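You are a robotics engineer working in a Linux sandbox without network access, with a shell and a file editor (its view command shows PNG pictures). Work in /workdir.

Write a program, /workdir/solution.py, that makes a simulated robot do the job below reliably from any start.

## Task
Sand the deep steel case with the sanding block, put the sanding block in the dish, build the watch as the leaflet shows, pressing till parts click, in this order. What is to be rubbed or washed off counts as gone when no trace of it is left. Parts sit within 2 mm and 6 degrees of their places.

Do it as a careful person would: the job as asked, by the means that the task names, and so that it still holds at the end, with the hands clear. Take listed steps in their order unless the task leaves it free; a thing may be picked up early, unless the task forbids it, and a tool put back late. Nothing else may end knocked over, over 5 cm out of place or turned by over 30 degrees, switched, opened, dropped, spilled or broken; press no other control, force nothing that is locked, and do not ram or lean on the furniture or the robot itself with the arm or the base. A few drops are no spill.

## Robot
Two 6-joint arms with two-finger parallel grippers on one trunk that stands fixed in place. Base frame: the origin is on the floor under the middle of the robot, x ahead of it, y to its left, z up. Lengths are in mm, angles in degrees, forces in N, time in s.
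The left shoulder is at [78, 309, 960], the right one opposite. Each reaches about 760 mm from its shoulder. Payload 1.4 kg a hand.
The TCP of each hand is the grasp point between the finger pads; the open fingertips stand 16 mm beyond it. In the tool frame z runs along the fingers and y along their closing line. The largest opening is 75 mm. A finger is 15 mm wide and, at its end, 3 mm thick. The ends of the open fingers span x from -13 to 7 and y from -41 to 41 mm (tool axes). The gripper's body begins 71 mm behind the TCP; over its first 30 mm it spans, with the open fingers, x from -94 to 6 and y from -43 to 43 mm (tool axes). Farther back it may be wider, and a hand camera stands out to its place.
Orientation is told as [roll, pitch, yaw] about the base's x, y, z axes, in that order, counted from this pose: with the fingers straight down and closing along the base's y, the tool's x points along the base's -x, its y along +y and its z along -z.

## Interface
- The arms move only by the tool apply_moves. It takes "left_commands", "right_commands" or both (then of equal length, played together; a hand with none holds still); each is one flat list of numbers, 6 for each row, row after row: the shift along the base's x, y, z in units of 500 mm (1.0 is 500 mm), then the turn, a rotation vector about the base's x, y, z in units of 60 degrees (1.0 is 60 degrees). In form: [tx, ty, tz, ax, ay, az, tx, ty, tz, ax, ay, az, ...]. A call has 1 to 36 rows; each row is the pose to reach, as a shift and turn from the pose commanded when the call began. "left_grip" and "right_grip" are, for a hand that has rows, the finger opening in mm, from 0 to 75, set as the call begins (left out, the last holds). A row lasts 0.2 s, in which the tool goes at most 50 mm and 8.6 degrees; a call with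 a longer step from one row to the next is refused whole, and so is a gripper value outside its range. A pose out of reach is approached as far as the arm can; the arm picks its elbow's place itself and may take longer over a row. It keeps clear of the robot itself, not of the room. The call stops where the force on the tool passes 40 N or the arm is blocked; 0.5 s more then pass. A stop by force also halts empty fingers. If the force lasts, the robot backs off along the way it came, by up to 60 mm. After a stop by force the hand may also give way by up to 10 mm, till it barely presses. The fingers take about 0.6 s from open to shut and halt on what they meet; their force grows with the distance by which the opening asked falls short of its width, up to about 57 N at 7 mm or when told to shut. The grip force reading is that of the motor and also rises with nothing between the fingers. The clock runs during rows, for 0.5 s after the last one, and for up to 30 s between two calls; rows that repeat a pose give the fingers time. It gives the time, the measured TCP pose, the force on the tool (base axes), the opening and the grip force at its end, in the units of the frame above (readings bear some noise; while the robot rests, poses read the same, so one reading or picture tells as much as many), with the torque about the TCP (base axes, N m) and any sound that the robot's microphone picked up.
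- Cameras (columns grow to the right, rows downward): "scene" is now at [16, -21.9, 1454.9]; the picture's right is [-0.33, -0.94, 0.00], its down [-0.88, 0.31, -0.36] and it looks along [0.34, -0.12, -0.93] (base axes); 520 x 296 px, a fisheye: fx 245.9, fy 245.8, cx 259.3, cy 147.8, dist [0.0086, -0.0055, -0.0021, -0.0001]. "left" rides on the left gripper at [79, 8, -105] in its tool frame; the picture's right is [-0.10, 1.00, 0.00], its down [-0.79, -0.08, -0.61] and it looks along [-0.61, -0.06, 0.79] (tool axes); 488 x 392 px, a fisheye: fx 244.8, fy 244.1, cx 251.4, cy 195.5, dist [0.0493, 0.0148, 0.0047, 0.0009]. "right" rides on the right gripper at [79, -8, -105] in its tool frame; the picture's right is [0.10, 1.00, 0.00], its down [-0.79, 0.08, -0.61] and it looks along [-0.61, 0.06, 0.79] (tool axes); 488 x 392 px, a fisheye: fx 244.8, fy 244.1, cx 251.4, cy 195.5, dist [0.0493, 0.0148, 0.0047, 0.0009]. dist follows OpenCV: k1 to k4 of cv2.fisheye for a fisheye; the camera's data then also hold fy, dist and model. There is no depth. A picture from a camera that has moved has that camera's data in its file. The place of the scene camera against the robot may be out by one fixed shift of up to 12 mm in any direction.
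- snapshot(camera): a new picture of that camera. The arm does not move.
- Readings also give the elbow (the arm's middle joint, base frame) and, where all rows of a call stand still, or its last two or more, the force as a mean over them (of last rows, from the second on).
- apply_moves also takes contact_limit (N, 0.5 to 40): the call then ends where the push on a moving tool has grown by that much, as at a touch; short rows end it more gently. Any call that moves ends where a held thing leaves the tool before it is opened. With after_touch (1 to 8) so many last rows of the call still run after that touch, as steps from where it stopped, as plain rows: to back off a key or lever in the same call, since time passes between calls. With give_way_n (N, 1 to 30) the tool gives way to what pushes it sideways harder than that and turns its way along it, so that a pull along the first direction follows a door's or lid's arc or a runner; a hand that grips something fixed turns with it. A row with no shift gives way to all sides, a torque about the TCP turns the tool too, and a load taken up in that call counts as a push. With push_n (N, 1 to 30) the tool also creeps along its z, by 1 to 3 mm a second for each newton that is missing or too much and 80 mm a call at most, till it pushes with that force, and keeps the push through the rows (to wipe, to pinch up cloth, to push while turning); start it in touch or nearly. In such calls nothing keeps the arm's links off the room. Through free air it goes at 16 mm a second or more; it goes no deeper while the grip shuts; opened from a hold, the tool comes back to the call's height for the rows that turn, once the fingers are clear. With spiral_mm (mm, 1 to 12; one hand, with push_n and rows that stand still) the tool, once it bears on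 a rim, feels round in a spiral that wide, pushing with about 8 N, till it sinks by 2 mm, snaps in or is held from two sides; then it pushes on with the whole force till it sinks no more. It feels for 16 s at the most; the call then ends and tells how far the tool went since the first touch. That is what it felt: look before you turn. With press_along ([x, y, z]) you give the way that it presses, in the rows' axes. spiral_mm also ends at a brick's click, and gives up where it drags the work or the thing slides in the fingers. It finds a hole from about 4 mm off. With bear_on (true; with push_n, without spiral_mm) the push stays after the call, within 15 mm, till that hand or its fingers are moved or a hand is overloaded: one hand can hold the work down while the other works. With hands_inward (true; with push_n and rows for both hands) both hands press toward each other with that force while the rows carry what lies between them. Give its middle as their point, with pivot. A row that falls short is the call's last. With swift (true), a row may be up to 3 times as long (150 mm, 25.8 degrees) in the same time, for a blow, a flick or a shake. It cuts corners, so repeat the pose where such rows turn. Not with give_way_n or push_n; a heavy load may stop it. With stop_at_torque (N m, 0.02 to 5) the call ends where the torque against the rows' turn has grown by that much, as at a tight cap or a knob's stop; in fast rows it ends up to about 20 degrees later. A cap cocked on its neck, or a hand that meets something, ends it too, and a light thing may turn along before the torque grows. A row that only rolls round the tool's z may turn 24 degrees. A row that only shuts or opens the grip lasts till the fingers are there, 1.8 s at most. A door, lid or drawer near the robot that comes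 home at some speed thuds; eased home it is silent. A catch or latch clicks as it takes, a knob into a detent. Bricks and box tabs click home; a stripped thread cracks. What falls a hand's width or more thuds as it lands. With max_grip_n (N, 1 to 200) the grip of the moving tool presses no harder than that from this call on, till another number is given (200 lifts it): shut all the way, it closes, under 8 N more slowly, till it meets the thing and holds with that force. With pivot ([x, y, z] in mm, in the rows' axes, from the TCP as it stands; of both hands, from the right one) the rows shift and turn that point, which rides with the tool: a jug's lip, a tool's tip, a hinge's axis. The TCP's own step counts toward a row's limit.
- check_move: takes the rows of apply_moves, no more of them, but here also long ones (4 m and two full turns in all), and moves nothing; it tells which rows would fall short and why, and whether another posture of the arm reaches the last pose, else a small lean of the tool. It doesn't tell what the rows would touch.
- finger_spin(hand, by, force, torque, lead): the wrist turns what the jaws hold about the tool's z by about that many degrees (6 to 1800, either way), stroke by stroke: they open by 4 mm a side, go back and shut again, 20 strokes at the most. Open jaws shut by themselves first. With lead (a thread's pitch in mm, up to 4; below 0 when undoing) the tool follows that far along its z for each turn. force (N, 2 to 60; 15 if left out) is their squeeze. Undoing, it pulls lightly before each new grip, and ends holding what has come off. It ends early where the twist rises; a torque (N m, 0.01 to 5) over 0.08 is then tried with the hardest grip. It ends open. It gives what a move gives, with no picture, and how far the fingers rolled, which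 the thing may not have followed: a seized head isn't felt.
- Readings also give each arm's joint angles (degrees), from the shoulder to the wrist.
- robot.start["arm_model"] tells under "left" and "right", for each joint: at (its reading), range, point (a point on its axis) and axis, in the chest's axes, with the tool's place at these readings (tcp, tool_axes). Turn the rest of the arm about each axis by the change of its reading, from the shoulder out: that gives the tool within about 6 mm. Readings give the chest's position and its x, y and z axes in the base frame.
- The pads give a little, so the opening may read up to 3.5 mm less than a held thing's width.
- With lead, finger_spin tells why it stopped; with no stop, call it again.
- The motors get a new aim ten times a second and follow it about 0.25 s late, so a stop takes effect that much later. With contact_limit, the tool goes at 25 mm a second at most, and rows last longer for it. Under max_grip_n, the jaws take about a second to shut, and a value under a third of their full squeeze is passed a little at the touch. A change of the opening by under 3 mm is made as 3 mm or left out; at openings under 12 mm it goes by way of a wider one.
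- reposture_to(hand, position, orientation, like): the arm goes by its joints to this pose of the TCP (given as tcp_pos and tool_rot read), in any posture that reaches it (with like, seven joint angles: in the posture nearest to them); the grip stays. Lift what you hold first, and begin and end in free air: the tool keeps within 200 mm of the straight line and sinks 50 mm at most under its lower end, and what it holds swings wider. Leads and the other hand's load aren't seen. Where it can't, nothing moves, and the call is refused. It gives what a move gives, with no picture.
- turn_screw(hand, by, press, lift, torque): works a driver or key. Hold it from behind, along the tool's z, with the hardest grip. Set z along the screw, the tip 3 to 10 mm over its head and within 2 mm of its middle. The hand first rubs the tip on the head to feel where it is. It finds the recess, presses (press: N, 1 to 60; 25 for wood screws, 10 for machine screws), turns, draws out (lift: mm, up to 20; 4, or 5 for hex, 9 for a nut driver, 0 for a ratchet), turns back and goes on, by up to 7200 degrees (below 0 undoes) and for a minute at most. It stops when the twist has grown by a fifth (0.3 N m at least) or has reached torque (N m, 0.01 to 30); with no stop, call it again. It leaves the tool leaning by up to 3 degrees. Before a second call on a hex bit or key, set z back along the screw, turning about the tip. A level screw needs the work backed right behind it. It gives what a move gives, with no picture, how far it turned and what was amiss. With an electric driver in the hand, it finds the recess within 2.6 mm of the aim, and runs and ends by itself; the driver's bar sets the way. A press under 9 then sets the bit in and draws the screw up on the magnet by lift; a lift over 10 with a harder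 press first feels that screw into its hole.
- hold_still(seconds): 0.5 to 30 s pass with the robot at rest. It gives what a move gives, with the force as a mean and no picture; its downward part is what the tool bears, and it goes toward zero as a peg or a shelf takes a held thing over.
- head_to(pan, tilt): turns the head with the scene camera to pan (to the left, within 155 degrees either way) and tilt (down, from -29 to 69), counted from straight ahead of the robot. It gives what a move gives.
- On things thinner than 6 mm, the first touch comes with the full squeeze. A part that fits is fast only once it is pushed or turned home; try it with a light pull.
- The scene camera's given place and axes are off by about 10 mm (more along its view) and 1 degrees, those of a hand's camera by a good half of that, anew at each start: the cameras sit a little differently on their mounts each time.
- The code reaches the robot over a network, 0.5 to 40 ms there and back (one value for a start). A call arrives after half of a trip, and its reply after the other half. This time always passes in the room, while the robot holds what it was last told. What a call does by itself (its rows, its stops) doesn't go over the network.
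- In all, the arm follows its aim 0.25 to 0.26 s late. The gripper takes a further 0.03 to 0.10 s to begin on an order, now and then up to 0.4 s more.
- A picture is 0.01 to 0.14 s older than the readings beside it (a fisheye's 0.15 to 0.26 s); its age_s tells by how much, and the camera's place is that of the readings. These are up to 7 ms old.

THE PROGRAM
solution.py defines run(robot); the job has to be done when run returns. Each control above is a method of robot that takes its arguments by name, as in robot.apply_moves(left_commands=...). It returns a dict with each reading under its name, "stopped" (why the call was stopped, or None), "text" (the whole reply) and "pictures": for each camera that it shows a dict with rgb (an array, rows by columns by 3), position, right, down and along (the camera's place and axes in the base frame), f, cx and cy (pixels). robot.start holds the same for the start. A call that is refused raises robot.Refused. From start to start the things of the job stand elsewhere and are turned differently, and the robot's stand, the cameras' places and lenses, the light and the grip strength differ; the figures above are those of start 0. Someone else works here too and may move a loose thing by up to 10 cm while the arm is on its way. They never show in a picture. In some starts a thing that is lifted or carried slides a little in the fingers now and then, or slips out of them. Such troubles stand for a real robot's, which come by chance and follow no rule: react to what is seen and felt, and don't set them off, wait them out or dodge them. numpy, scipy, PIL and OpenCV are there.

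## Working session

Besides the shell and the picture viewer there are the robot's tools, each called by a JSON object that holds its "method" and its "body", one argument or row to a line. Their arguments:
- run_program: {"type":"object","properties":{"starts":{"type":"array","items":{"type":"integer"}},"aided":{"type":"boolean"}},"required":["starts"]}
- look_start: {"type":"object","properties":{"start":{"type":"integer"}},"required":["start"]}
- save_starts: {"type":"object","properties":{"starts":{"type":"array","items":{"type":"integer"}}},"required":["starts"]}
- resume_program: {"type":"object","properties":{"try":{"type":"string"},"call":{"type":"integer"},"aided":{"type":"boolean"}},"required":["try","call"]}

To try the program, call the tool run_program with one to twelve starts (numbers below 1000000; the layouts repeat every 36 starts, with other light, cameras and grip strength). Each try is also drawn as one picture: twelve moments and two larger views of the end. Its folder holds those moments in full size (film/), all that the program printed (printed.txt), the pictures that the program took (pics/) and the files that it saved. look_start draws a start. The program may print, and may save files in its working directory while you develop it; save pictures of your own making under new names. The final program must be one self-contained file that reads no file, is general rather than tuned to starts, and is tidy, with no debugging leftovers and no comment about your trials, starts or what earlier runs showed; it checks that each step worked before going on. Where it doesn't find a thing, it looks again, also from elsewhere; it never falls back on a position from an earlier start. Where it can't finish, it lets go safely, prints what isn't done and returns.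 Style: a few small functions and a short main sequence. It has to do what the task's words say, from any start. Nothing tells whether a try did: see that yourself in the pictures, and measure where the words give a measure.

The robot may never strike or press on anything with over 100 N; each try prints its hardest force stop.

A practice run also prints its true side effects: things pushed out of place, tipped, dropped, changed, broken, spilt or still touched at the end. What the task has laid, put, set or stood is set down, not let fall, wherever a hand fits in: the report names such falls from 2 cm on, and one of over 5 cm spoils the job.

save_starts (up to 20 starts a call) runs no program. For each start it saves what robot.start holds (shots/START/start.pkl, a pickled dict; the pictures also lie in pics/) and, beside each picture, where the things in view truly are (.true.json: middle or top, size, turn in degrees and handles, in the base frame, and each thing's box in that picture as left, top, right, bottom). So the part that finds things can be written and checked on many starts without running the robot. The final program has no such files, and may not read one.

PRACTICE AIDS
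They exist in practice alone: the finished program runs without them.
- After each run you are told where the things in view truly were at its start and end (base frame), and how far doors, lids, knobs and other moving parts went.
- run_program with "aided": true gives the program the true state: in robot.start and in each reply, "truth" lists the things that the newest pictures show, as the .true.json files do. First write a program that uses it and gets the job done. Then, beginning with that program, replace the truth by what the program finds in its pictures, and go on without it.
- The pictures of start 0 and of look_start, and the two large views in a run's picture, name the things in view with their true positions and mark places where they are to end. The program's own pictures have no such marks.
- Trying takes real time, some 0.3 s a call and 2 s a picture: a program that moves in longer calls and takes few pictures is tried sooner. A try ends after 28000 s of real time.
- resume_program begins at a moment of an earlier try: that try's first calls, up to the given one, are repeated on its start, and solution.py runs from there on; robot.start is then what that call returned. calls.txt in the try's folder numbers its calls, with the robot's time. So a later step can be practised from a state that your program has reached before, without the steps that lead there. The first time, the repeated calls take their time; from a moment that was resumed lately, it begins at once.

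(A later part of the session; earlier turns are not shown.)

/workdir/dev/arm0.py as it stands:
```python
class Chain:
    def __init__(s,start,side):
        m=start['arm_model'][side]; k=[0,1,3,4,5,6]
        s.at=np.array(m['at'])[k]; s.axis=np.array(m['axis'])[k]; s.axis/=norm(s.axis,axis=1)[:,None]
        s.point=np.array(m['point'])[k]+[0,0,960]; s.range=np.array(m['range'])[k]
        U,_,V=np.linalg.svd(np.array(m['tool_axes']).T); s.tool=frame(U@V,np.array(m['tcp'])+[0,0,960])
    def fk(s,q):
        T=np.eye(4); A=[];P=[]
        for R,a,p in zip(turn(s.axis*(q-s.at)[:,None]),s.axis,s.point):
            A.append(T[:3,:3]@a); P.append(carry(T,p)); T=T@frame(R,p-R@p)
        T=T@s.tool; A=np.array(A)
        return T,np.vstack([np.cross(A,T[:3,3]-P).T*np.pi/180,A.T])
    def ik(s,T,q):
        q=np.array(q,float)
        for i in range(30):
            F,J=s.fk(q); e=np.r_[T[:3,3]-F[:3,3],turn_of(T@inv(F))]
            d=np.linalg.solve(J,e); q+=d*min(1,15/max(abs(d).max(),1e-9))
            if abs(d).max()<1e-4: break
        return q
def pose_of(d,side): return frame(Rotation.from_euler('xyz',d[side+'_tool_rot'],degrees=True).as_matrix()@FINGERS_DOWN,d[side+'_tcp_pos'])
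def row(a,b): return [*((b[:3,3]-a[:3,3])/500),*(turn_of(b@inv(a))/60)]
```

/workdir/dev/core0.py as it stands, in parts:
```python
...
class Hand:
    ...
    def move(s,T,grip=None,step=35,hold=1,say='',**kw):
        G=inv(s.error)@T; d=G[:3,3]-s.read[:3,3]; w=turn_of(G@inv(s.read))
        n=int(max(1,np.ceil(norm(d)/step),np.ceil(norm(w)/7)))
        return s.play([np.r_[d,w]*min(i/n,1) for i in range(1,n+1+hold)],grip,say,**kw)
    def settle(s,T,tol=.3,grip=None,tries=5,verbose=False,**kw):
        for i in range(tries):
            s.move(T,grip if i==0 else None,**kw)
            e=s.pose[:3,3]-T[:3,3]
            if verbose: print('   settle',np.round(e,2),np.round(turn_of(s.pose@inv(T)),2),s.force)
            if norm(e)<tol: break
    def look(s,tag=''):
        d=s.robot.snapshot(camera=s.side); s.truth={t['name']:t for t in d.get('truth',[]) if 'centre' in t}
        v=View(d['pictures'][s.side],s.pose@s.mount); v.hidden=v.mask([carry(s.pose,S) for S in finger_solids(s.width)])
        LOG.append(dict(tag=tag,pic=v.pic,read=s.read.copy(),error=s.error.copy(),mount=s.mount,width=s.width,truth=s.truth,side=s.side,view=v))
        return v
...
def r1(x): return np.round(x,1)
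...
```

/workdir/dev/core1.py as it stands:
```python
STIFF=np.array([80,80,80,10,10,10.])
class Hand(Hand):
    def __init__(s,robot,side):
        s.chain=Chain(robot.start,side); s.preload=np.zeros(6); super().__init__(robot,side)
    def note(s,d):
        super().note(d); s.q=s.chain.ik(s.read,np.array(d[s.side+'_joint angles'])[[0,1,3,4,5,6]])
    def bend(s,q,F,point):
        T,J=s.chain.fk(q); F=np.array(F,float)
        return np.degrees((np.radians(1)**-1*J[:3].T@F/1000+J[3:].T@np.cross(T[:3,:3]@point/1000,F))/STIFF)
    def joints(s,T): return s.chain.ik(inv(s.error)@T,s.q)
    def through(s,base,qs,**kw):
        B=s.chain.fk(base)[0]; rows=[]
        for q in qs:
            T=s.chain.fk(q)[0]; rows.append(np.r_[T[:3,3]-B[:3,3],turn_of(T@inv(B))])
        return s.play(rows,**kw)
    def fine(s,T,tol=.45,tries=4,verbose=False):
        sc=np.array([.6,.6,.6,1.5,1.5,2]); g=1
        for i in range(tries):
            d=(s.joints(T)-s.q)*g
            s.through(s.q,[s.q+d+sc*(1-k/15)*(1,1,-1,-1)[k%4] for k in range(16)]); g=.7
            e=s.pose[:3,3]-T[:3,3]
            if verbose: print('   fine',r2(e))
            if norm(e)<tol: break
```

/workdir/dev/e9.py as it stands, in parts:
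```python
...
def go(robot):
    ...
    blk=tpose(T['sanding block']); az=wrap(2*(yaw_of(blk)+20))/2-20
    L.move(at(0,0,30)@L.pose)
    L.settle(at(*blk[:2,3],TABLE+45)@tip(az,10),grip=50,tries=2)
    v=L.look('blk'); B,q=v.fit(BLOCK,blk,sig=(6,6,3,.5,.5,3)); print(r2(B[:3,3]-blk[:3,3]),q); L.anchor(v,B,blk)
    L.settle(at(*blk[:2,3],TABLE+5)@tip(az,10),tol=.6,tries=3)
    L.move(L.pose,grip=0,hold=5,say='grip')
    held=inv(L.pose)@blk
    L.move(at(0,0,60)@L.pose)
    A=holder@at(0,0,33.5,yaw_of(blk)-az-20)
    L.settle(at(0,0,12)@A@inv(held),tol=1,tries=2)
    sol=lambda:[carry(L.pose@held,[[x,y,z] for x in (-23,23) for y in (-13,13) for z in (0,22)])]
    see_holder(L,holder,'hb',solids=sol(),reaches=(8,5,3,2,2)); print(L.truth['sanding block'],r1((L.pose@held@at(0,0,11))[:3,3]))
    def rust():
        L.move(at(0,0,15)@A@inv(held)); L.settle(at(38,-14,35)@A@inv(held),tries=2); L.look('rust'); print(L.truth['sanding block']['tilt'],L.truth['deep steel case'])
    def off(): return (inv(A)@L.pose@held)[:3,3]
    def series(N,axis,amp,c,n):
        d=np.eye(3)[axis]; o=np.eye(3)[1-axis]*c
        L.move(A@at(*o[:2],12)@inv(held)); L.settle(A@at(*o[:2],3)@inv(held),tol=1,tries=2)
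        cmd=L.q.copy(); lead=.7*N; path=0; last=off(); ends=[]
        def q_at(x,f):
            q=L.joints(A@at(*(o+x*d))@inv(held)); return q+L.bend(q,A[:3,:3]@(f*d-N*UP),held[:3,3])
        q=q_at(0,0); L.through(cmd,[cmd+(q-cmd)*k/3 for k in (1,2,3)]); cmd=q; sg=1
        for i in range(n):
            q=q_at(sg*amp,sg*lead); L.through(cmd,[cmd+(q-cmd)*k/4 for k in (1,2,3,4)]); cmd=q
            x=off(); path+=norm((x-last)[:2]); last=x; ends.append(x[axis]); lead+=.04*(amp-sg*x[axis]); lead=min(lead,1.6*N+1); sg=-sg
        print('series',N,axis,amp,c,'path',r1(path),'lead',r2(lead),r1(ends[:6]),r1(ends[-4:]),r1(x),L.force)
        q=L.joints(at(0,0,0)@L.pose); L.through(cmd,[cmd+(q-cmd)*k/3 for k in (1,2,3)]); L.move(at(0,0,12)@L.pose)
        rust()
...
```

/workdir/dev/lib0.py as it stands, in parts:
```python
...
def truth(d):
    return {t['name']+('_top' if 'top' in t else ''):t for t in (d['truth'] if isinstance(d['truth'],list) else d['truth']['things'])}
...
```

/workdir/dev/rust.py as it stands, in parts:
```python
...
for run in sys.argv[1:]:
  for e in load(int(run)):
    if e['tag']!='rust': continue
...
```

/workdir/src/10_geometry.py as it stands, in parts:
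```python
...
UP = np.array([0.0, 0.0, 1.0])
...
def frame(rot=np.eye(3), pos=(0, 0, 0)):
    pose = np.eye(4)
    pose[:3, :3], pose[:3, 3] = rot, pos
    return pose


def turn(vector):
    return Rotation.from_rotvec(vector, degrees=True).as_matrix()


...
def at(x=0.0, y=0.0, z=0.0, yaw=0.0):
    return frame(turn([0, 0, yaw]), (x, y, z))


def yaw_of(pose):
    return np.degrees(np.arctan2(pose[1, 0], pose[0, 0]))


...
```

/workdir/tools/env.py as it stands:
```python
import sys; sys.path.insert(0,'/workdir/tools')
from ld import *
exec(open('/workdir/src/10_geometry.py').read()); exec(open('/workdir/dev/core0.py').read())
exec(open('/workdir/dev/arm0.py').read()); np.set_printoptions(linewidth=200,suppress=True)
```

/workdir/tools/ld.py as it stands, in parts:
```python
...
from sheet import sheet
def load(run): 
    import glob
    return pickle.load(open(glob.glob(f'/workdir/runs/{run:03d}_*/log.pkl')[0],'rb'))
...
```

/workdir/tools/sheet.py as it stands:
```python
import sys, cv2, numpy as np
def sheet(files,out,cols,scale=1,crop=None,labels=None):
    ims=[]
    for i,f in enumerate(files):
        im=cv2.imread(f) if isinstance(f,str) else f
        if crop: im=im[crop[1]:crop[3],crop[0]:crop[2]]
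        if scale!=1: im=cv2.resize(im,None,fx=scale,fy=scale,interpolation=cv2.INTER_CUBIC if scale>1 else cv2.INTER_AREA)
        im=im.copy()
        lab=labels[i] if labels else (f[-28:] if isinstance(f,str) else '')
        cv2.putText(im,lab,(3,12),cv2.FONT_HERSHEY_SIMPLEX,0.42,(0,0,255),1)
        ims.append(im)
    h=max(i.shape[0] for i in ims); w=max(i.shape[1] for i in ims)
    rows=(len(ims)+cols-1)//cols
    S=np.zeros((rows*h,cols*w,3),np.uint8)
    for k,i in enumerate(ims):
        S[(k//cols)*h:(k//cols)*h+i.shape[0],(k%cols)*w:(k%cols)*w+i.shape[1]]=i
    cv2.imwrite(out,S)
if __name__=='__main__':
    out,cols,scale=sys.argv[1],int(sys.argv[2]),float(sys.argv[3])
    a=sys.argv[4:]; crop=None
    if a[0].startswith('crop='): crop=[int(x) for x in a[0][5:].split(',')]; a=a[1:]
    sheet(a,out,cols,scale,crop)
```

```bash
cd /workdir; python3 - <<'E'
s=open('dev/e9.py').read()
s=s.replace("A=holder@at(0,0,33.5,yaw_of(blk)-az-20)","var={7.2:0,26.5:1,24.6:2,12.6:3}[robot.start['head pan, tilt'][0]]; A=holder@at(0,0,33.5,yaw_of(blk)-az-20+(80 if var==3 else 0))")
i=s.index("    def series(")
s=s[:i]+'''    def series(N,amp,c,tilt=0,calls=2):
        d=np.eye(3)[1]; o=np.array([c,0,0]); Rt=frame(turn([0,tilt,0])); z=abs(np.radians(tilt))*18
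        L.move(A@at(*o[:2],12)@inv(held)); L.fine(A@at(*o[:2],3+z)@Rt@inv(held),tol=1,tries=1)
        cmd=L.q.copy(); lead=.33*N
        def q_at(x,f):
            q=L.joints(A@at(*(o+x*d+z*UP))@Rt@inv(held)); return q+L.bend(q,A[:3,:3]@(f*d-N*UP),held[:3,3])
        q0=q_at(0,0); L.through(cmd,[cmd+(q0-cmd)*k/3 for k in (1,2,3)]); cmd=q0
        a,b=q_at(amp,lead),q_at(-amp,-lead); ends=[]
        for i in range(calls):
            qs=[]
            for j in range(7):
                qs+=[cmd+(a-cmd)*f if not qs else qs[-1]*0+p+(a-p)*f for p in [qs[-1] if qs else cmd] for f in (.2,.5,.8,1,1)]; a,b=b,a
            L.through(cmd,qs); cmd=qs[-1]; ends.append(r1(off()))
        L.look('rub'); t=L.truth['sanding block']
        print('series',N,amp,c,tilt,ends,L.force,t['centre'],t['tilt'])
        q=L.joints(L.pose); L.through(cmd,[cmd+(q-cmd)*k/3 for k in (1,2,3)]); L.move(at(0,0,12)@L.pose)
        rust()
    rust()
    for k in range(6):
        s=(-1)**k
        series(*((6,10,0),(10,10,5*s),(6,14,4*s,3*s),(6,10,0))[var])
'''
s=s.replace("L.settle(at(38,-14,35)@A@inv(held),tries=2)","L.move(A@at(-40,0,35)@inv(held))")
open('dev/e10.py','w').write(s)
E
cat src/10_geometry.py dev/core0.py dev/arm0.py dev/core1.py dev/e10.py > solution.py
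```

```text
(no output)
```

{"method": "run_program", "body": {
  "starts": [24,60,96,132],
  "aided": true
}}

```text
start 24: the program ran to its end; ended at 174 s after 85 calls; force stops 0; side effects: ww block is still touched; picture: runs/013_start24/film.png
truly, at the start (base frame, mm): sanding block middle [349.0, 115.0, 751.0], turned -127.0 degrees; deep steel case middle [472.0, 100.0, 768.0], turned -90.0 degrees; dish top [480.0, -125.0, 744.0], turned -90.0 degrees; movement ring middle [416.0, 302.0, 759.0], turned -120.0 degrees; dial movement middle [381.0, 241.0, 760.0], turned 170.0 degrees; domed watch glass middle [367.0, 330.0, 759.0], turned -120.0 degrees; fluted bezel middle [332.0, 269.0, 760.0], turned -120.0 degrees; buckle strap middle [321.0, -181.0, 742.0], turned 14.0 degrees; tail strap middle [347.0, -25.0, 759.0], turned -92.0 degrees; strap rest middle [325.0, -25.0, 748.0], turned -92.0 degrees; watch parts board middle [374.0, 285.0, 749.0], turned -120.0 degrees; dish middle [480.0, -125.0, 747.0], turned -90.0 degrees; watch leaflet middle [655.0, 77.0, 873.0], turned -94.0 degrees; red tin middle [390.0, -345.0, 752.0], turned -80.0 degrees
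truly, at the end (base frame, mm): sanding block middle [511.0, 85.0, 825.0], turned 161.0 degrees; deep steel case middle [472.0, 101.0, 768.0], turned -84.0 degrees; dish top [480.0, -125.0, 744.0], turned -90.0 degrees; movement ring middle [416.0, 302.0, 759.0], turned -120.0 degrees; dial movement middle [381.0, 241.0, 760.0], turned 170.0 degrees; domed watch glass middle [367.0, 330.0, 759.0], turned -120.0 degrees; fluted bezel middle [332.0, 269.0, 760.0], turned -120.0 degrees; buckle strap middle [321.0, -181.0, 742.0], turned 14.0 degrees; tail strap middle [347.0, -25.0, 759.0], turned -92.0 degrees; watch leaflet middle [655.0, 77.0, 873.0], turned -94.0 degrees; dish middle [480.0, -125.0, 747.0], turned -90.0 degrees; strap rest middle [325.0, -25.0, 748.0], turned -92.0 degrees; red tin middle [390.0, -345.0, 752.0], turned -80.0 degrees; watch parts board middle [374.0, 285.0, 749.0], turned -120.0 degrees; parcel box left front ear middle [369.0, -442.0, 741.0], turned to -0.0 degrees (shut 90.0, open 0.0); parcel box left side middle [461.0, -442.0, 741.0], turned to 0.0 degrees (shut 90.0, open 0.0)
truly, parts that move: parcel box left front ear turns from 90 (shut) to 0 (open) degrees: -0 at the start, -0 to -0 on the way, -0 at the end; parcel box left side turns from 90 (shut) to 0 (open) degrees: 0 at the start, 0 to 0 on the way, 0 at the end; parcel box inner wall turns from 90 (shut) to 0 (open) degrees: 0 at the start, 0 to 0 on the way, 0 at the end; parcel box wall top turns from 90 (shut) to 0 (open) degrees: -0 at the start, -0 to -0 on the way, -0 at the end
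left mount [-0.55  1.73 -7.74] [ 0.15 -0.25  0.03] 0.98
right mount [-3.42 -1.95  1.84] [0.02 0.14 0.13] 0.95
  holder [-2.64 -2.15 -4.2 ] [-0.99  1.38 -1.27] 0.77
[-0.6  -4.    0.74] 0.546875
   grip 15.8 F [-0.8  0.9  0.4] w 24.5 52.4 []
  holder [1.89 2.71 0.57] [-0.43 -0.81 -0.21] 0.9
{'name': 'sanding block', 'centre': [470.0, 96.0, 795.0], 'size': [44.0, 25.0, 22.0], 'yaw': 160.0, 'tilt': 1, 'foot_top_z': [783.0, 806.0]} [471.2  96.3 795.5]
1 {'name': 'deep steel case', 'centre': [472.0, 100.0, 768.0], 'size': [59.0, 49.0, 12.0], 'yaw': -90.0, 'tilt': 0, 'foot_top_z': [762.0, 773.0]}
series 6 10 0 0 [array([-0.9,  9.6,  0. ]), array([ -1.9, -12.3,   0.3])] [-0.2 -1.2  6.1] [477.0, 107.0, 785.0] 0
0 {'name': 'deep steel case', 'centre': [473.0, 101.0, 768.0], 'size': [59.0, 49.0, 12.0], 'yaw': -88.0, 'tilt': 0, 'foot_top_z': [762.0, 773.0]}
series 6 10 0 0 [array([-4.,  8., -0.]), array([-5. , -8.6,  0.3])] [-0.5 -1.6  6.8] [478.0, 103.0, 785.0] 0
1 {'name': 'deep steel case', 'centre': [472.0, 101.0, 768.0], 'size': [59.0, 49.0, 12.0], 'yaw': -89.0, 'tilt': 0, 'foot_top_z': [762.0, 773.0]}
series 6 10 0 0 [array([-4.4,  9. ,  0.1]), array([ -4.7, -11.8,   0.7])] [ 6.1 -4.   4.1] [479.0, 107.0, 785.0] 0
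1 {'name': 'deep steel case', 'centre': [473.0, 101.0, 768.0], 'size': [59.0, 49.0, 12.0], 'yaw': -84.0, 'tilt': 0, 'foot_top_z': [762.0, 773.0]}
series 6 10 0 0 [array([-4.1, 10.9,  0.1]), array([ -3.1, -11.9,   0.4])] [ 0.7 -2.2  5.5] [478.0, 107.0, 785.0] 1
0 {'name': 'deep steel case', 'centre': [472.0, 102.0, 768.0], 'size': [59.0, 49.0, 12.0], 'yaw': -82.0, 'tilt': 0, 'foot_top_z': [762.0, 773.0]}
series 6 10 0 0 [array([-4.2,  9.5, -0.1]), array([ -3.8, -11.7,   0.1])] [-1.  -1.4  6.2] [478.0, 107.0, 785.0] 0
0 {'name': 'deep steel case', 'centre': [473.0, 101.0, 768.0], 'size': [59.0, 49.0, 12.0], 'yaw': -89.0, 'tilt': 0, 'foot_top_z': [762.0, 773.0]}
series 6 10 0 0 [array([-3.5,  8.6, -0.1]), array([ -4.6, -12. ,   0.1])] [-3.6 -0.7  4.8] [479.0, 106.0, 785.0] 0
1 {'name': 'deep steel case', 'centre': [472.0, 101.0, 768.0], 'size': [59.0, 49.0, 12.0], 'yaw': -84.0, 'tilt': 0, 'foot_top_z': [762.0, 773.0]}

start 60: the program ran to its end; ended at 174 s after 85 calls; force stops 0; side effects: ww block is still touched; picture: runs/013_start60/film.png
truly, at the start (base frame, mm): sanding block middle [349.0, 115.0, 751.0], turned -127.0 degrees; deep steel case middle [472.0, 100.0, 768.0], turned -90.0 degrees; dish top [480.0, -125.0, 744.0], turned -90.0 degrees; movement ring middle [416.0, 302.0, 759.0], turned -120.0 degrees; dial movement middle [381.0, 241.0, 760.0], turned 170.0 degrees; domed watch glass middle [367.0, 330.0, 759.0], turned -120.0 degrees; fluted bezel middle [332.0, 269.0, 760.0], turned -120.0 degrees; buckle strap middle [321.0, -181.0, 742.0], turned 14.0 degrees; tail strap middle [347.0, -25.0, 759.0], turned -92.0 degrees; strap rest middle [325.0, -25.0, 748.0], turned -92.0 degrees; watch parts board middle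 [374.0, 285.0, 749.0], turned -120.0 degrees; dish middle [480.0, -125.0, 747.0], turned -90.0 degrees; red tin middle [390.0, -345.0, 752.0], turned -80.0 degrees; watch leaflet middle [655.0, 77.0, 873.0], turned -94.0 degrees; strap carton middle [510.0, -350.0, 749.0], turned -6.0 degrees; parcel box left front ear middle [369.0, -442.0, 741.0], turned to -0.0 degrees (shut 90.0, open 0.0)
truly, at the end (base frame, mm): sanding block middle [515.0, 75.0, 822.0], turned 160.0 degrees; deep steel case middle [472.0, 101.0, 768.0], turned -91.0 degrees; dish top [480.0, -125.0, 744.0], turned -90.0 degrees; movement ring middle [416.0, 302.0, 759.0], turned -120.0 degrees; dial movement middle [381.0, 241.0, 760.0], turned 170.0 degrees; domed watch glass middle [367.0, 330.0, 759.0], turned -120.0 degrees; fluted bezel middle [332.0, 269.0, 760.0], turned -120.0 degrees; buckle strap middle [321.0, -181.0, 742.0], turned 14.0 degrees; tail strap middle [347.0, -25.0, 759.0], turned -92.0 degrees; watch leaflet middle [655.0, 77.0, 873.0], turned -94.0 degrees; dish middle [480.0, -125.0, 747.0], turned -90.0 degrees; strap rest middle [325.0, -25.0, 748.0], turned -92.0 degrees; red tin middle [390.0, -345.0, 752.0], turned -80.0 degrees; parcel box left front ear middle [369.0, -442.0, 741.0], turned to -0.0 degrees (shut 90.0, open 0.0); watch parts board middle [374.0, 285.0, 749.0], turned -120.0 degrees; parcel box left side middle [461.0, -442.0, 741.0], turned to 0.0 degrees (shut 90.0, open 0.0)
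truly, parts that move: parcel box left front ear turns from 90 (shut) to 0 (open) degrees: -0 at the start, -0 to -0 on the way, -0 at the end; parcel box left side turns from 90 (shut) to 0 (open) degrees: 0 at the start, 0 to 0 on the way, 0 at the end; parcel box inner wall turns from 90 (shut) to 0 (open) degrees: 0 at the start, 0 to 0 on the way, 0 at the end; parcel box wall top turns from 90 (shut) to 0 (open) degrees: -0 at the start, -0 to -0 on the way, -0 at the end
left mount [ 3.16 -1.94  1.21] [ 0.07  0.04 -0.03] 0.22
right mount [2.89 1.07 0.95] [ 0.45  0.11 -0.27] 0.96
  holder [  1.68 -14.37  -3.08] [-1.38  1.3  -1.5 ] 0.74
[1.65 1.22 0.71] 0.390625
   grip 15.8 F [-0.6  0.6 -0.3] w 24.5 53.5 []
  holder [-1.42 -1.32 -0.18] [-0.24 -0.05 -0.33] 0.74
{'name': 'sanding block', 'centre': [478.0, 91.0, 793.0], 'size': [44.0, 25.0, 22.0], 'yaw': 159.0, 'tilt': 1, 'foot_top_z': [781.0, 804.0]} [474.1 102.4 795.3]
1 {'name': 'deep steel case', 'centre': [472.0, 100.0, 768.0], 'size': [59.0, 49.0, 12.0], 'yaw': -90.0, 'tilt': 0, 'foot_top_z': [762.0, 773.0]}
series 10 10 5 0 [array([2.7, 7.8, 1. ]), array([  1.3, -11.2,   1. ])] [-1.2 -3.8  9. ] [479.0, 97.0, 785.0] 0
1 {'name': 'deep steel case', 'centre': [472.0, 101.0, 768.0], 'size': [59.0, 49.0, 12.0], 'yaw': -89.0, 'tilt': 0, 'foot_top_z': [762.0, 773.0]}
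series 10 10 -5 0 [array([-7.3,  9. ,  0.7]), array([ -7.4, -10.9,   1.1])] [-1.5 -2.9  8.7] [486.0, 93.0, 785.0] 0
1 {'name': 'deep steel case', 'centre': [472.0, 101.0, 768.0], 'size': [59.0, 49.0, 12.0], 'yaw': -91.0, 'tilt': 0, 'foot_top_z': [762.0, 773.0]}
series 10 10 5 0 [array([3.3, 8.4, 0.6]), array([  1.7, -11.5,   0.6])] [-1.2 -2.5 10. ] [478.0, 97.0, 785.0] 0
1 {'name': 'deep steel case', 'centre': [472.0, 101.0, 768.0], 'size': [59.0, 49.0, 12.0], 'yaw': -87.0, 'tilt': 0, 'foot_top_z': [762.0, 773.0]}
series 10 10 -5 0 [array([-7.2,  9.1,  0.2]), array([-7.9, -7.9,  0.6])] [ 0.5 -3.5 10.1] [486.0, 90.0, 785.0] 0
1 {'name': 'deep steel case', 'centre': [472.0, 101.0, 768.0], 'size': [59.0, 49.0, 12.0], 'yaw': -90.0, 'tilt': 0, 'foot_top_z': [762.0, 773.0]}
series 10 10 5 0 [array([1.3, 9.7, 0.5]), array([  1. , -10.8,   0.4])] [-2.4 -3.4  9.4] [478.0, 96.0, 785.0] 0
1 {'name': 'deep steel case', 'centre': [472.0, 101.0, 768.0], 'size': [59.0, 49.0, 12.0], 'yaw': -93.0, 'tilt': 0, 'foot_top_z': [762.0, 773.0]}
series 10 10 -5 0 [array([-7.7,  6. , -0.1]), array([ -8.6, -10.8,   0.4])] [ 1.3 -4.9 10.2] [487.0, 92.0, 785.0] 0
1 {'name': 'deep steel case', 'centre': [472.0, 101.0, 768.0], 'size': [59.0, 49.0, 12.0], 'yaw': -91.0, 'tilt': 0, 'foot_top_z': [762.0, 773.0]}

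start 96: the program ran to its end; ended at 173 s after 84 calls; force stops 0; side effects: ww block is still touched; picture: runs/013_start96/film.png
truly, at the start (base frame, mm): sanding block middle [349.0, 115.0, 751.0], turned -127.0 degrees; deep steel case middle [472.0, 100.0, 768.0], turned -90.0 degrees; dish top [480.0, -125.0, 744.0], turned -90.0 degrees; movement ring middle [416.0, 302.0, 759.0], turned -120.0 degrees; dial movement middle [381.0, 241.0, 760.0], turned 170.0 degrees; domed watch glass middle [367.0, 330.0, 759.0], turned -120.0 degrees; fluted bezel middle [332.0, 269.0, 760.0], turned -120.0 degrees; buckle strap middle [321.0, -181.0, 742.0], turned 14.0 degrees; tail strap middle [347.0, -25.0, 759.0], turned -92.0 degrees; strap rest middle [325.0, -25.0, 748.0], turned -92.0 degrees; watch parts board middle [374.0, 285.0, 749.0], turned -120.0 degrees; dish middle [480.0, -125.0, 747.0], turned -90.0 degrees; red tin middle [390.0, -345.0, 752.0], turned -80.0 degrees; watch leaflet middle [655.0, 77.0, 873.0], turned -94.0 degrees; strap carton middle [510.0, -350.0, 749.0], turned -6.0 degrees; parcel box left front ear middle [368.0, -442.0, 741.0], turned to -0.0 degrees (shut 90.0, open 0.0)
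truly, at the end (base frame, mm): sanding block middle [508.0, 85.0, 821.0], turned 161.0 degrees; deep steel case middle [472.0, 101.0, 768.0], turned -82.0 degrees; dish top [480.0, -125.0, 744.0], turned -90.0 degrees; movement ring middle [416.0, 302.0, 759.0], turned -120.0 degrees; dial movement middle [381.0, 241.0, 760.0], turned 170.0 degrees; domed watch glass middle [367.0, 330.0, 759.0], turned -120.0 degrees; fluted bezel middle [332.0, 269.0, 760.0], turned -120.0 degrees; buckle strap middle [321.0, -181.0, 742.0], turned 14.0 degrees; tail strap middle [347.0, -25.0, 759.0], turned -92.0 degrees; watch leaflet middle [655.0, 77.0, 873.0], turned -94.0 degrees; dish middle [480.0, -125.0, 747.0], turned -90.0 degrees; strap rest middle [325.0, -25.0, 748.0], turned -92.0 degrees; red tin middle [390.0, -345.0, 752.0], turned -80.0 degrees; watch parts board middle [374.0, 285.0, 749.0], turned -120.0 degrees; parcel box left front ear middle [368.0, -442.0, 741.0], turned to -0.0 degrees (shut 90.0, open 0.0); parcel box left side middle [461.0, -442.0, 741.0], turned to 0.0 degrees (shut 90.0, open 0.0)
truly, parts that move: parcel box left front ear turns from 90 (shut) to 0 (open) degrees: -0 at the start, -0 to -0 on the way, -0 at the end; parcel box left side turns from 90 (shut) to 0 (open) degrees: 0 at the start, 0 to 0 on the way, 0 at the end; parcel box inner wall turns from 90 (shut) to 0 (open) degrees: 0 at the start, 0 to 0 on the way, 0 at the end; parcel box wall top turns from 90 (shut) to 0 (open) degrees: -0 at the start, -0 to -0 on the way, -0 at the end
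left mount [-3.19 -4.21 -4.39] [-0.05 -0.   -0.01] 1.0
right mount [-1.53  3.58  3.41] [-0.23 -0.24  0.04] 0.97
  holder [-1.23 -3.03 -3.14] [-1.05  0.9  -1.03] 0.78
[-1.54 -1.88  1.04] 0.625
   grip 15.0 F [0.1 0.7 0.7] w 24.2 52.7 []
  holder [ 1.23  1.94 -0.67] [-0.05 -0.33  0.01] 0.9
{'name': 'sanding block', 'centre': [468.0, 97.0, 795.0], 'size': [44.0, 25.0, 22.0], 'yaw': 161.0, 'tilt': 1, 'foot_top_z': [783.0, 806.0]} [471.3  97.7 797.1]
1 {'name': 'deep steel case', 'centre': [472.0, 100.0, 768.0], 'size': [59.0, 49.0, 12.0], 'yaw': -90.0, 'tilt': 0, 'foot_top_z': [762.0, 773.0]}
series 6 14 4 3 [array([ 7.7, 15.2,  1. ]), array([  5.7, -15. ,   1.2])] [-0.5 -1.3  5.9] [467.0, 113.0, 785.0] 0
3 {'name': 'deep steel case', 'centre': [472.0, 101.0, 768.0], 'size': [59.0, 49.0, 12.0], 'yaw': -97.0, 'tilt': 0, 'foot_top_z': [762.0, 773.0]}
series 6 14 -4 -3 [array([-10.9,  14.1,   2.2]), array([-11.9, -11.8,   2.8])] [ 2.7 -3.6  5.7] [484.0, 103.0, 785.0] 2
0 {'name': 'deep steel case', 'centre': [472.0, 101.0, 768.0], 'size': [59.0, 49.0, 12.0], 'yaw': -86.0, 'tilt': 0, 'foot_top_z': [762.0, 773.0]}
series 6 14 4 3 [array([ 9. , 14.2,  2. ]), array([  7.3, -14.6,   1.9])] [ 0.4 -2.   5.2] [466.0, 114.0, 785.0] 0
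2 {'name': 'deep steel case', 'centre': [472.0, 101.0, 768.0], 'size': [59.0, 49.0, 12.0], 'yaw': -98.0, 'tilt': 0, 'foot_top_z': [762.0, 773.0]}
series 6 14 -4 -3 [array([-10.5,  14.7,   2.3]), array([-11.7, -13.8,   2.5])] [-0.8 -1.3  4.7] [485.0, 105.0, 785.0] 3
1 {'name': 'deep steel case', 'centre': [472.0, 101.0, 768.0], 'size': [59.0, 49.0, 12.0], 'yaw': -83.0, 'tilt': 0, 'foot_top_z': [762.0, 773.0]}
series 6 14 4 3 [array([ 7.8, 14.6,  1.4]), array([  6.5, -13.7,   1.7])] [-1.7 -2.   6.6] [466.0, 112.0, 785.0] 0
2 {'name': 'deep steel case', 'centre': [472.0, 101.0, 768.0], 'size': [59.0, 49.0, 12.0], 'yaw': -98.0, 'tilt': 0, 'foot_top_z': [762.0, 773.0]}
series 6 14 -4 -3 [array([-12.,  12.,   2.]), array([-12.6, -12.6,   2. ])] [ 0.2 -2.7  5.4] [485.0, 104.0, 785.0] 4
2 {'name': 'deep steel case', 'centre': [472.0, 101.0, 768.0], 'size': [59.0, 49.0, 12.0], 'yaw': -82.0, 'tilt': 0, 'foot_top_z': [762.0, 773.0]}

start 132: the program ran to its end; ended at 169 s after 85 calls; force stops 1, the hardest at 40 N; side effects: ww block is still touched; picture: runs/013_start132/film.png
truly, at the start (base frame, mm): sanding block middle [349.0, 115.0, 751.0], turned -127.0 degrees; deep steel case middle [472.0, 100.0, 768.0], turned -90.0 degrees; dish top [480.0, -125.0, 744.0], turned -90.0 degrees; movement ring middle [416.0, 302.0, 759.0], turned -120.0 degrees; dial movement middle [381.0, 241.0, 760.0], turned 170.0 degrees; domed watch glass middle [367.0, 330.0, 759.0], turned -120.0 degrees; fluted bezel middle [332.0, 269.0, 760.0], turned -120.0 degrees; buckle strap middle [321.0, -181.0, 742.0], turned 14.0 degrees; tail strap middle [347.0, -25.0, 759.0], turned -92.0 degrees; strap rest middle [325.0, -25.0, 748.0], turned -92.0 degrees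; watch parts board middle [374.0, 285.0, 749.0], turned -120.0 degrees; dish middle [480.0, -125.0, 747.0], turned -90.0 degrees; red tin middle [390.0, -345.0, 752.0], turned -80.0 degrees; watch leaflet middle [655.0, 77.0, 873.0], turned -94.0 degrees; strap carton middle [510.0, -350.0, 749.0], turned -6.0 degrees
truly, at the end (base frame, mm): sanding block middle [491.0, 137.0, 816.0], turned -120.0 degrees; deep steel case middle [471.0, 100.0, 768.0], turned -95.0 degrees; dish top [480.0, -125.0, 744.0], turned -90.0 degrees; movement ring middle [416.0, 302.0, 759.0], turned -120.0 degrees; dial movement middle [381.0, 241.0, 760.0], turned 170.0 degrees; domed watch glass middle [367.0, 330.0, 759.0], turned -120.0 degrees; fluted bezel middle [332.0, 269.0, 760.0], turned -120.0 degrees; buckle strap middle [321.0, -181.0, 742.0], turned 14.0 degrees; tail strap middle [347.0, -25.0, 759.0], turned -92.0 degrees; watch leaflet middle [655.0, 77.0, 873.0], turned -94.0 degrees; watch parts board middle [374.0, 285.0, 749.0], turned -120.0 degrees; red tin middle [390.0, -345.0, 752.0], turned -80.0 degrees; strap rest middle [325.0, -25.0, 748.0], turned -92.0 degrees; parcel box left front ear middle [369.0, -442.0, 741.0], turned to -0.0 degrees (shut 90.0, open 0.0); dish middle [480.0, -125.0, 747.0], turned -90.0 degrees; parcel box left side middle [461.0, -442.0, 741.0], turned to 0.0 degrees (shut 90.0, open 0.0)
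truly, parts that move: parcel box left front ear turns from 90 (shut) to 0 (open) degrees: -0 at the start, -0 to -0 on the way, -0 at the end; parcel box left side turns from 90 (shut) to 0 (open) degrees: 0 at the start, 0 to 0 on the way, 0 at the end; parcel box inner wall turns from 90 (shut) to 0 (open) degrees: 0 at the start, 0 to 0 on the way, 0 at the end; parcel box wall top turns from 90 (shut) to 0 (open) degrees: -0 at the start, -0 to -0 on the way, -0 at the end
1.4  7.8] [473.0, 105.0, 785.0] 4
    116.1 F [-1.1  0.6  1.3] w 24.3 52.5 ['stops so far: 1, the hardest at 40 N']
    117.0 F [-0.8 -0.2 -0.1] w 24.3 52.7 ['stops so far: 1, the hardest at 40 N']
    118.0 F [-0.9  1.5 -0.2] w 24.3 52.8 ['stops so far: 1, the hardest at 40 N']
    119.1 F [-5.9  2.7  0.6] w 24.3 53.0 ['stops so far: 1, the hardest at 40 N']
1 {'name': 'deep steel case', 'centre': [472.0, 100.0, 768.0], 'size': [59.0, 49.0, 12.0], 'yaw': -96.0, 'tilt': 0, 'foot_top_z': [762.0, 773.0]}
    120.2 F [ 4.1 -2.   0.6] w 24.3 52.4 ['stops so far: 1, the hardest at 40 N']
    123.9 F [-0.4  0.9  0. ] w 24.3 52.9 ['stops so far: 1, the hardest at 40 N']
    125.1 F [-1.6  0.4  8.1] w 24.3 53.0 ['stops so far: 1, the hardest at 40 N']
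    132.6 F [-3.9  3.5  6.9] w 24.2 53.1 ['stops so far: 1, the hardest at 40 N']
    140.1 F [ 4.1 -2.3  8.2] w 24.3 53.5 ['stops so far: 1, the hardest at 40 N']
series 6 10 0 0 [array([-2.1,  5.9,  2. ]), array([-3.5, -0.2,  2.4])] [ 4.1 -2.3  8.2] [473.0, 105.0, 785.0] 3
    141.3 F [ 5.9 -2.1  0.6] w 24.2 52.6 ['stops so far: 1, the hardest at 40 N']
    142.2 F [ 0.2 -0.1 -1.7] w 24.2 53.0 ['stops so far: 1, the hardest at 40 N']
    143.2 F [-1.6  1.  -0.2] w 24.2 52.8 ['stops so far: 1, the hardest at 40 N']
    144.3 F [-2.9 -0.5  1.8] w 24.2 52.9 ['stops so far: 1, the hardest at 40 N']
1 {'name': 'deep steel case', 'centre': [471.0, 100.0, 768.0], 'size': [59.0, 49.0, 12.0], 'yaw': -95.0, 'tilt': 0, 'foot_top_z': [762.0, 773.0]}
    145.4 F [-4.1  2.4  0.9] w 24.2 52.4 ['stops so far: 1, the hardest at 40 N']
    149.1 F [-0.8  0.   1.3] w 24.3 53.0 ['stops so far: 1, the hardest at 40 N']
    150.2 F [-2.1  0.1  7.3] w 24.3 53.5 ['stops so far: 1, the hardest at 40 N']
    157.8 F [-3.   2.7  7.9] w 24.2 53.4 ['stops so far: 1, the hardest at 40 N']
    165.3 F [ 3.2 -1.4  7.8] w 24.2 52.9 ['stops so far: 1, the hardest at 40 N']
series 6 10 0 0 [array([-2.9,  5.4,  2.2]), array([-3.6, -7.2,  2.4])] [ 3.2 -1.4  7.8] [468.0, 109.0, 785.0] 2
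    166.4 F [-1.9  1.1 -0.2] w 24.2 53.2 ['stops so far: 1, the hardest at 40 N']
    167.3 F [-0.8 -0.4 -1.2] w 24.2 52.9 ['stops so far: 1, the hardest at 40 N']
    168.2 F [-6.1  2.9  0.2] w 24.2 52.8 ['stops so far: 1, the hardest at 40 N']
    169.3 F [-3.6  1.1  0.4] w 24.2 52.9 ['stops so far: 1, the hardest at 40 N']
2 {'name': 'deep steel case', 'centre': [471.0, 100.0, 768.0], 'size': [59.0, 49.0, 12.0], 'yaw': -95.0, 'tilt': 0, 'foot_top_z': [762.0, 773.0]}
```

```bash
cd /workdir; ls -la --time-style=full-iso runs/012*/printed.txt; for d in runs/012*; do echo $d; cut -c1-150 $d/printed.txt | grep -v "^[0-9]"; done
```

```text
runs/012*ls: cannot access 'runs/012*/printed.txt': No such file or directory
cut: 'runs/012*/printed.txt': No such file or directory
```

```bash
cd /workdir; sed -i 's#^def load(run): #def load(run,start=None): #; s#glob.glob(f./workdir/runs/{run:03d}_\*/log.pkl.)#sorted(glob.glob(f"/workdir/runs/{run:03d}_start{start if start is not None else chr(42)}/log.pkl"))#' tools/ld.py; cat tools/ld.py; sed -i 's/for e in load(int(run)):/ref=None\n  for e in load(*map(int,run.split("."))):/' dev/rust.py; sed -i "s/np.vstack(\[np.clip(im\[...,::-1\]\*170\/np.median(im\[r<15\]),0,255).astype(np.uint8),.*/np.clip(im[...,::-1]*170\/np.median(im[r<15]),0,255).astype(np.uint8))/" dev/rust.py; python3 dev/rust.py 13.24 13.60 13.96 13.132; head -16 runs/013_start132/printed.txt | cut -c1-300
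```

```text
import pickle,cv2,numpy as np,sys
sys.path.insert(0,'/workdir/tools'); sys.path.insert(0,'/workdir/dev')
from sheet import sheet
def load(run,start=None): 
    import glob
    return pickle.load(open(sorted(glob.glob(f"/workdir/runs/{run:03d}_start{start if start is not None else chr(42)}/log.pkl"))[0],'rb'))
def up(e): return np.ascontiguousarray(e['pic']['rgb'][::-1,::-1,::-1])
13.24 0.75 0.75 [1. 1. 1. 1. 1. 1. 1. 1.]
13.24 0.73 0.71 [1.15 1.03 0.99 0.99 1.02 0.99 1.   0.97]
13.24 0.74 0.69 [0.94 0.54 0.65 1.   1.01 0.98 0.97 0.98]
13.24 0.74 0.69 [0.58 0.49 0.52 0.69 0.89 0.93 0.89 0.47]
13.24 0.73 0.69 [0.33 0.48 0.47 0.75 0.85 0.9  0.82 0.32]
13.24 0.74 0.75 [0.32 0.51 0.55 0.71 0.85 0.91 0.8  0.33]
13.24 0.73 0.73 [0.2  0.29 0.43 0.6  0.67 0.85 0.69 0.21]
13.60 0.7 0.62 [1. 1. 1. 1. 1. 1. 1. 1.]
13.60 0.7 0.69 [0.51 0.88 0.86 0.99 0.94 0.97 0.91 0.5 ]
13.60 0.68 0.69 [0.55 0.9  0.9  1.04 1.04 0.95 0.93 0.53]
13.60 0.7 0.65 [0.29 0.84 0.81 0.79 0.4  0.36 0.6  0.28]
13.60 0.69 0.71 [0.22 0.78 0.73 0.81 0.4  0.34 0.57 0.2 ]
13.60 0.65 0.75 [0.12 0.78 0.8  0.79 0.35 0.33 0.5  0.12]
13.60 0.72 0.73 [0.13 0.76 0.74 0.81 0.38 0.31 0.52 0.11]
13.96 0.78 0.65 [1. 1. 1. 1. 1. 1. 1. 1.]
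13.96 0.78 0.75 [1.04 0.96 0.91 0.79 0.93 0.96 0.98 1.02]
13.96 0.78 0.71 [0.35 0.84 0.81 0.76 0.92 0.92 0.88 0.26]
13.96 0.79 0.62 [0.31 0.78 0.72 0.52 0.32 0.33 0.59 0.26]
13.96 0.77 0.75 [0.18 0.73 0.59 0.48 0.28 0.29 0.56 0.15]
13.96 0.8 0.71 [0.26 0.74 0.67 0.42 0.26 0.29 0.51 0.17]
13.96 0.8 0.73 [0.12 0.69 0.57 0.43 0.24 0.27 0.48 0.11]
13.132 0.66 0.62 [1. 1. 1. 1. 1. 1. 1. 1.]
13.132 0.68 0.73 [1.01 1.02 1.02 0.91 0.97 1.02 1.   1.  ]
13.132 0.75 0.6 [0.96 0.99 0.98 0.98 1.11 0.99 0.98 1.03]
13.132 0.67 0.62 [0.92 0.99 0.97 0.96 0.99 1.   0.98 0.97]
13.132 0.68 0.58 [0.87 0.9  0.96 0.79 0.87 0.94 0.92 0.98]
13.132 0.68 0.75 [0.9  0.96 0.83 0.76 0.84 0.95 0.93 0.96]
13.132 0.68 0.69 [0.9  0.49 0.58 0.66 0.44 0.35 0.59 0.98]
left mount [ 0.16  2.81 -2.7 ] [-0.08  0.15  0.33] 0.98
right mount [-2.81  0.59 -6.78] [ 0.17 -0.4  -0.13] 0.97
  holder [-1.52 -2.19 -3.76] [-1.07  1.36 -1.49] 0.75
[-1.76 -4.35  0.08] 0.640625
   grip 15.8 F [-0.7  0.7  0. ] w 24.4 52.9 []
  holder [ 0.41  6.01 -0.71] [-0.36 -1.83 -0.03] 0.76
{'name': 'sanding block', 'centre': [471.0, 96.0, 793.0], 'size': [44.0, 25.0, 22.0], 'yaw': -120.0, 'tilt': 1, 'foot_top_z': [781.0, 804.0]} [474.   93.4 796.6]
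1 {'name': 'deep steel case', 'centre': [472.0, 100.0, 768.0], 'size': [59.0, 49.0, 12.0], 'yaw': -90.0, 'tilt': 0, 'foot_top_z': [762.0, 773.0]}
series 6 10 0 0 [array([-0.9,  4.2,  2.3]), array([-1.8, -6.5,  2.7])] [ 3.4 -1.5  7.9] [467.0, 107.0, 785.0] 2
1 {'name': 'deep steel case', 'centre': [472.0, 100.0, 768.0], 'size': [59.0, 49.0, 12.0], 'yaw': -96.0, 'tilt': 0, 'foot_top_z': [762.0, 773.0]}
series 6 10 0 0 [array([-1.6,  3.9,  2.2]), array([-4.1, -1.5,  2.8])] [ 4.4 -1.6  7.8] [473.0, 106.0, 785.0] 3
1 {'name': 'deep steel case', 'centre': [472.0, 100.0, 768.0], 'size': [59.0, 49.0, 12.0], 'yaw': -95.0, 'tilt': 0, 'foot_top_z': [762.0, 773.0]}
    73.8 F [-0.1  0.7 -0.1] w 24.3 52.8 ['stops so far: 1, the hardest at 40 N', 'stopped in row 3 (left hand): the force on the tool passed its limit at 40 N (the readings are from after the stop); the commanded pose is now the measured one']
    74.9 F [-7.5  2.9  8.4] w 24.3 52.7 ['stops so far: 1, the hardest at 40 N']
    82.4 F [-4.6  3.1  6.7] w 24.3 52.9 ['stops so far: 1, the hardest at 40 N']
    89.9 F [ 3.5 -1.1  6.6] w 24.3 52.5 ['stops so far: 1, the hardest at 40 N']/workdir/dev/rust.py:13: RuntimeWarning: invalid value encountered in divide
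  b=cv2.GaussianBlur(im,(0,0),3); c=(b[...,0]-b[...,2])/(b[...,0]+b[...,2]); r=norm(g,axis=2); m=(r<17).astype(np.float32)
```

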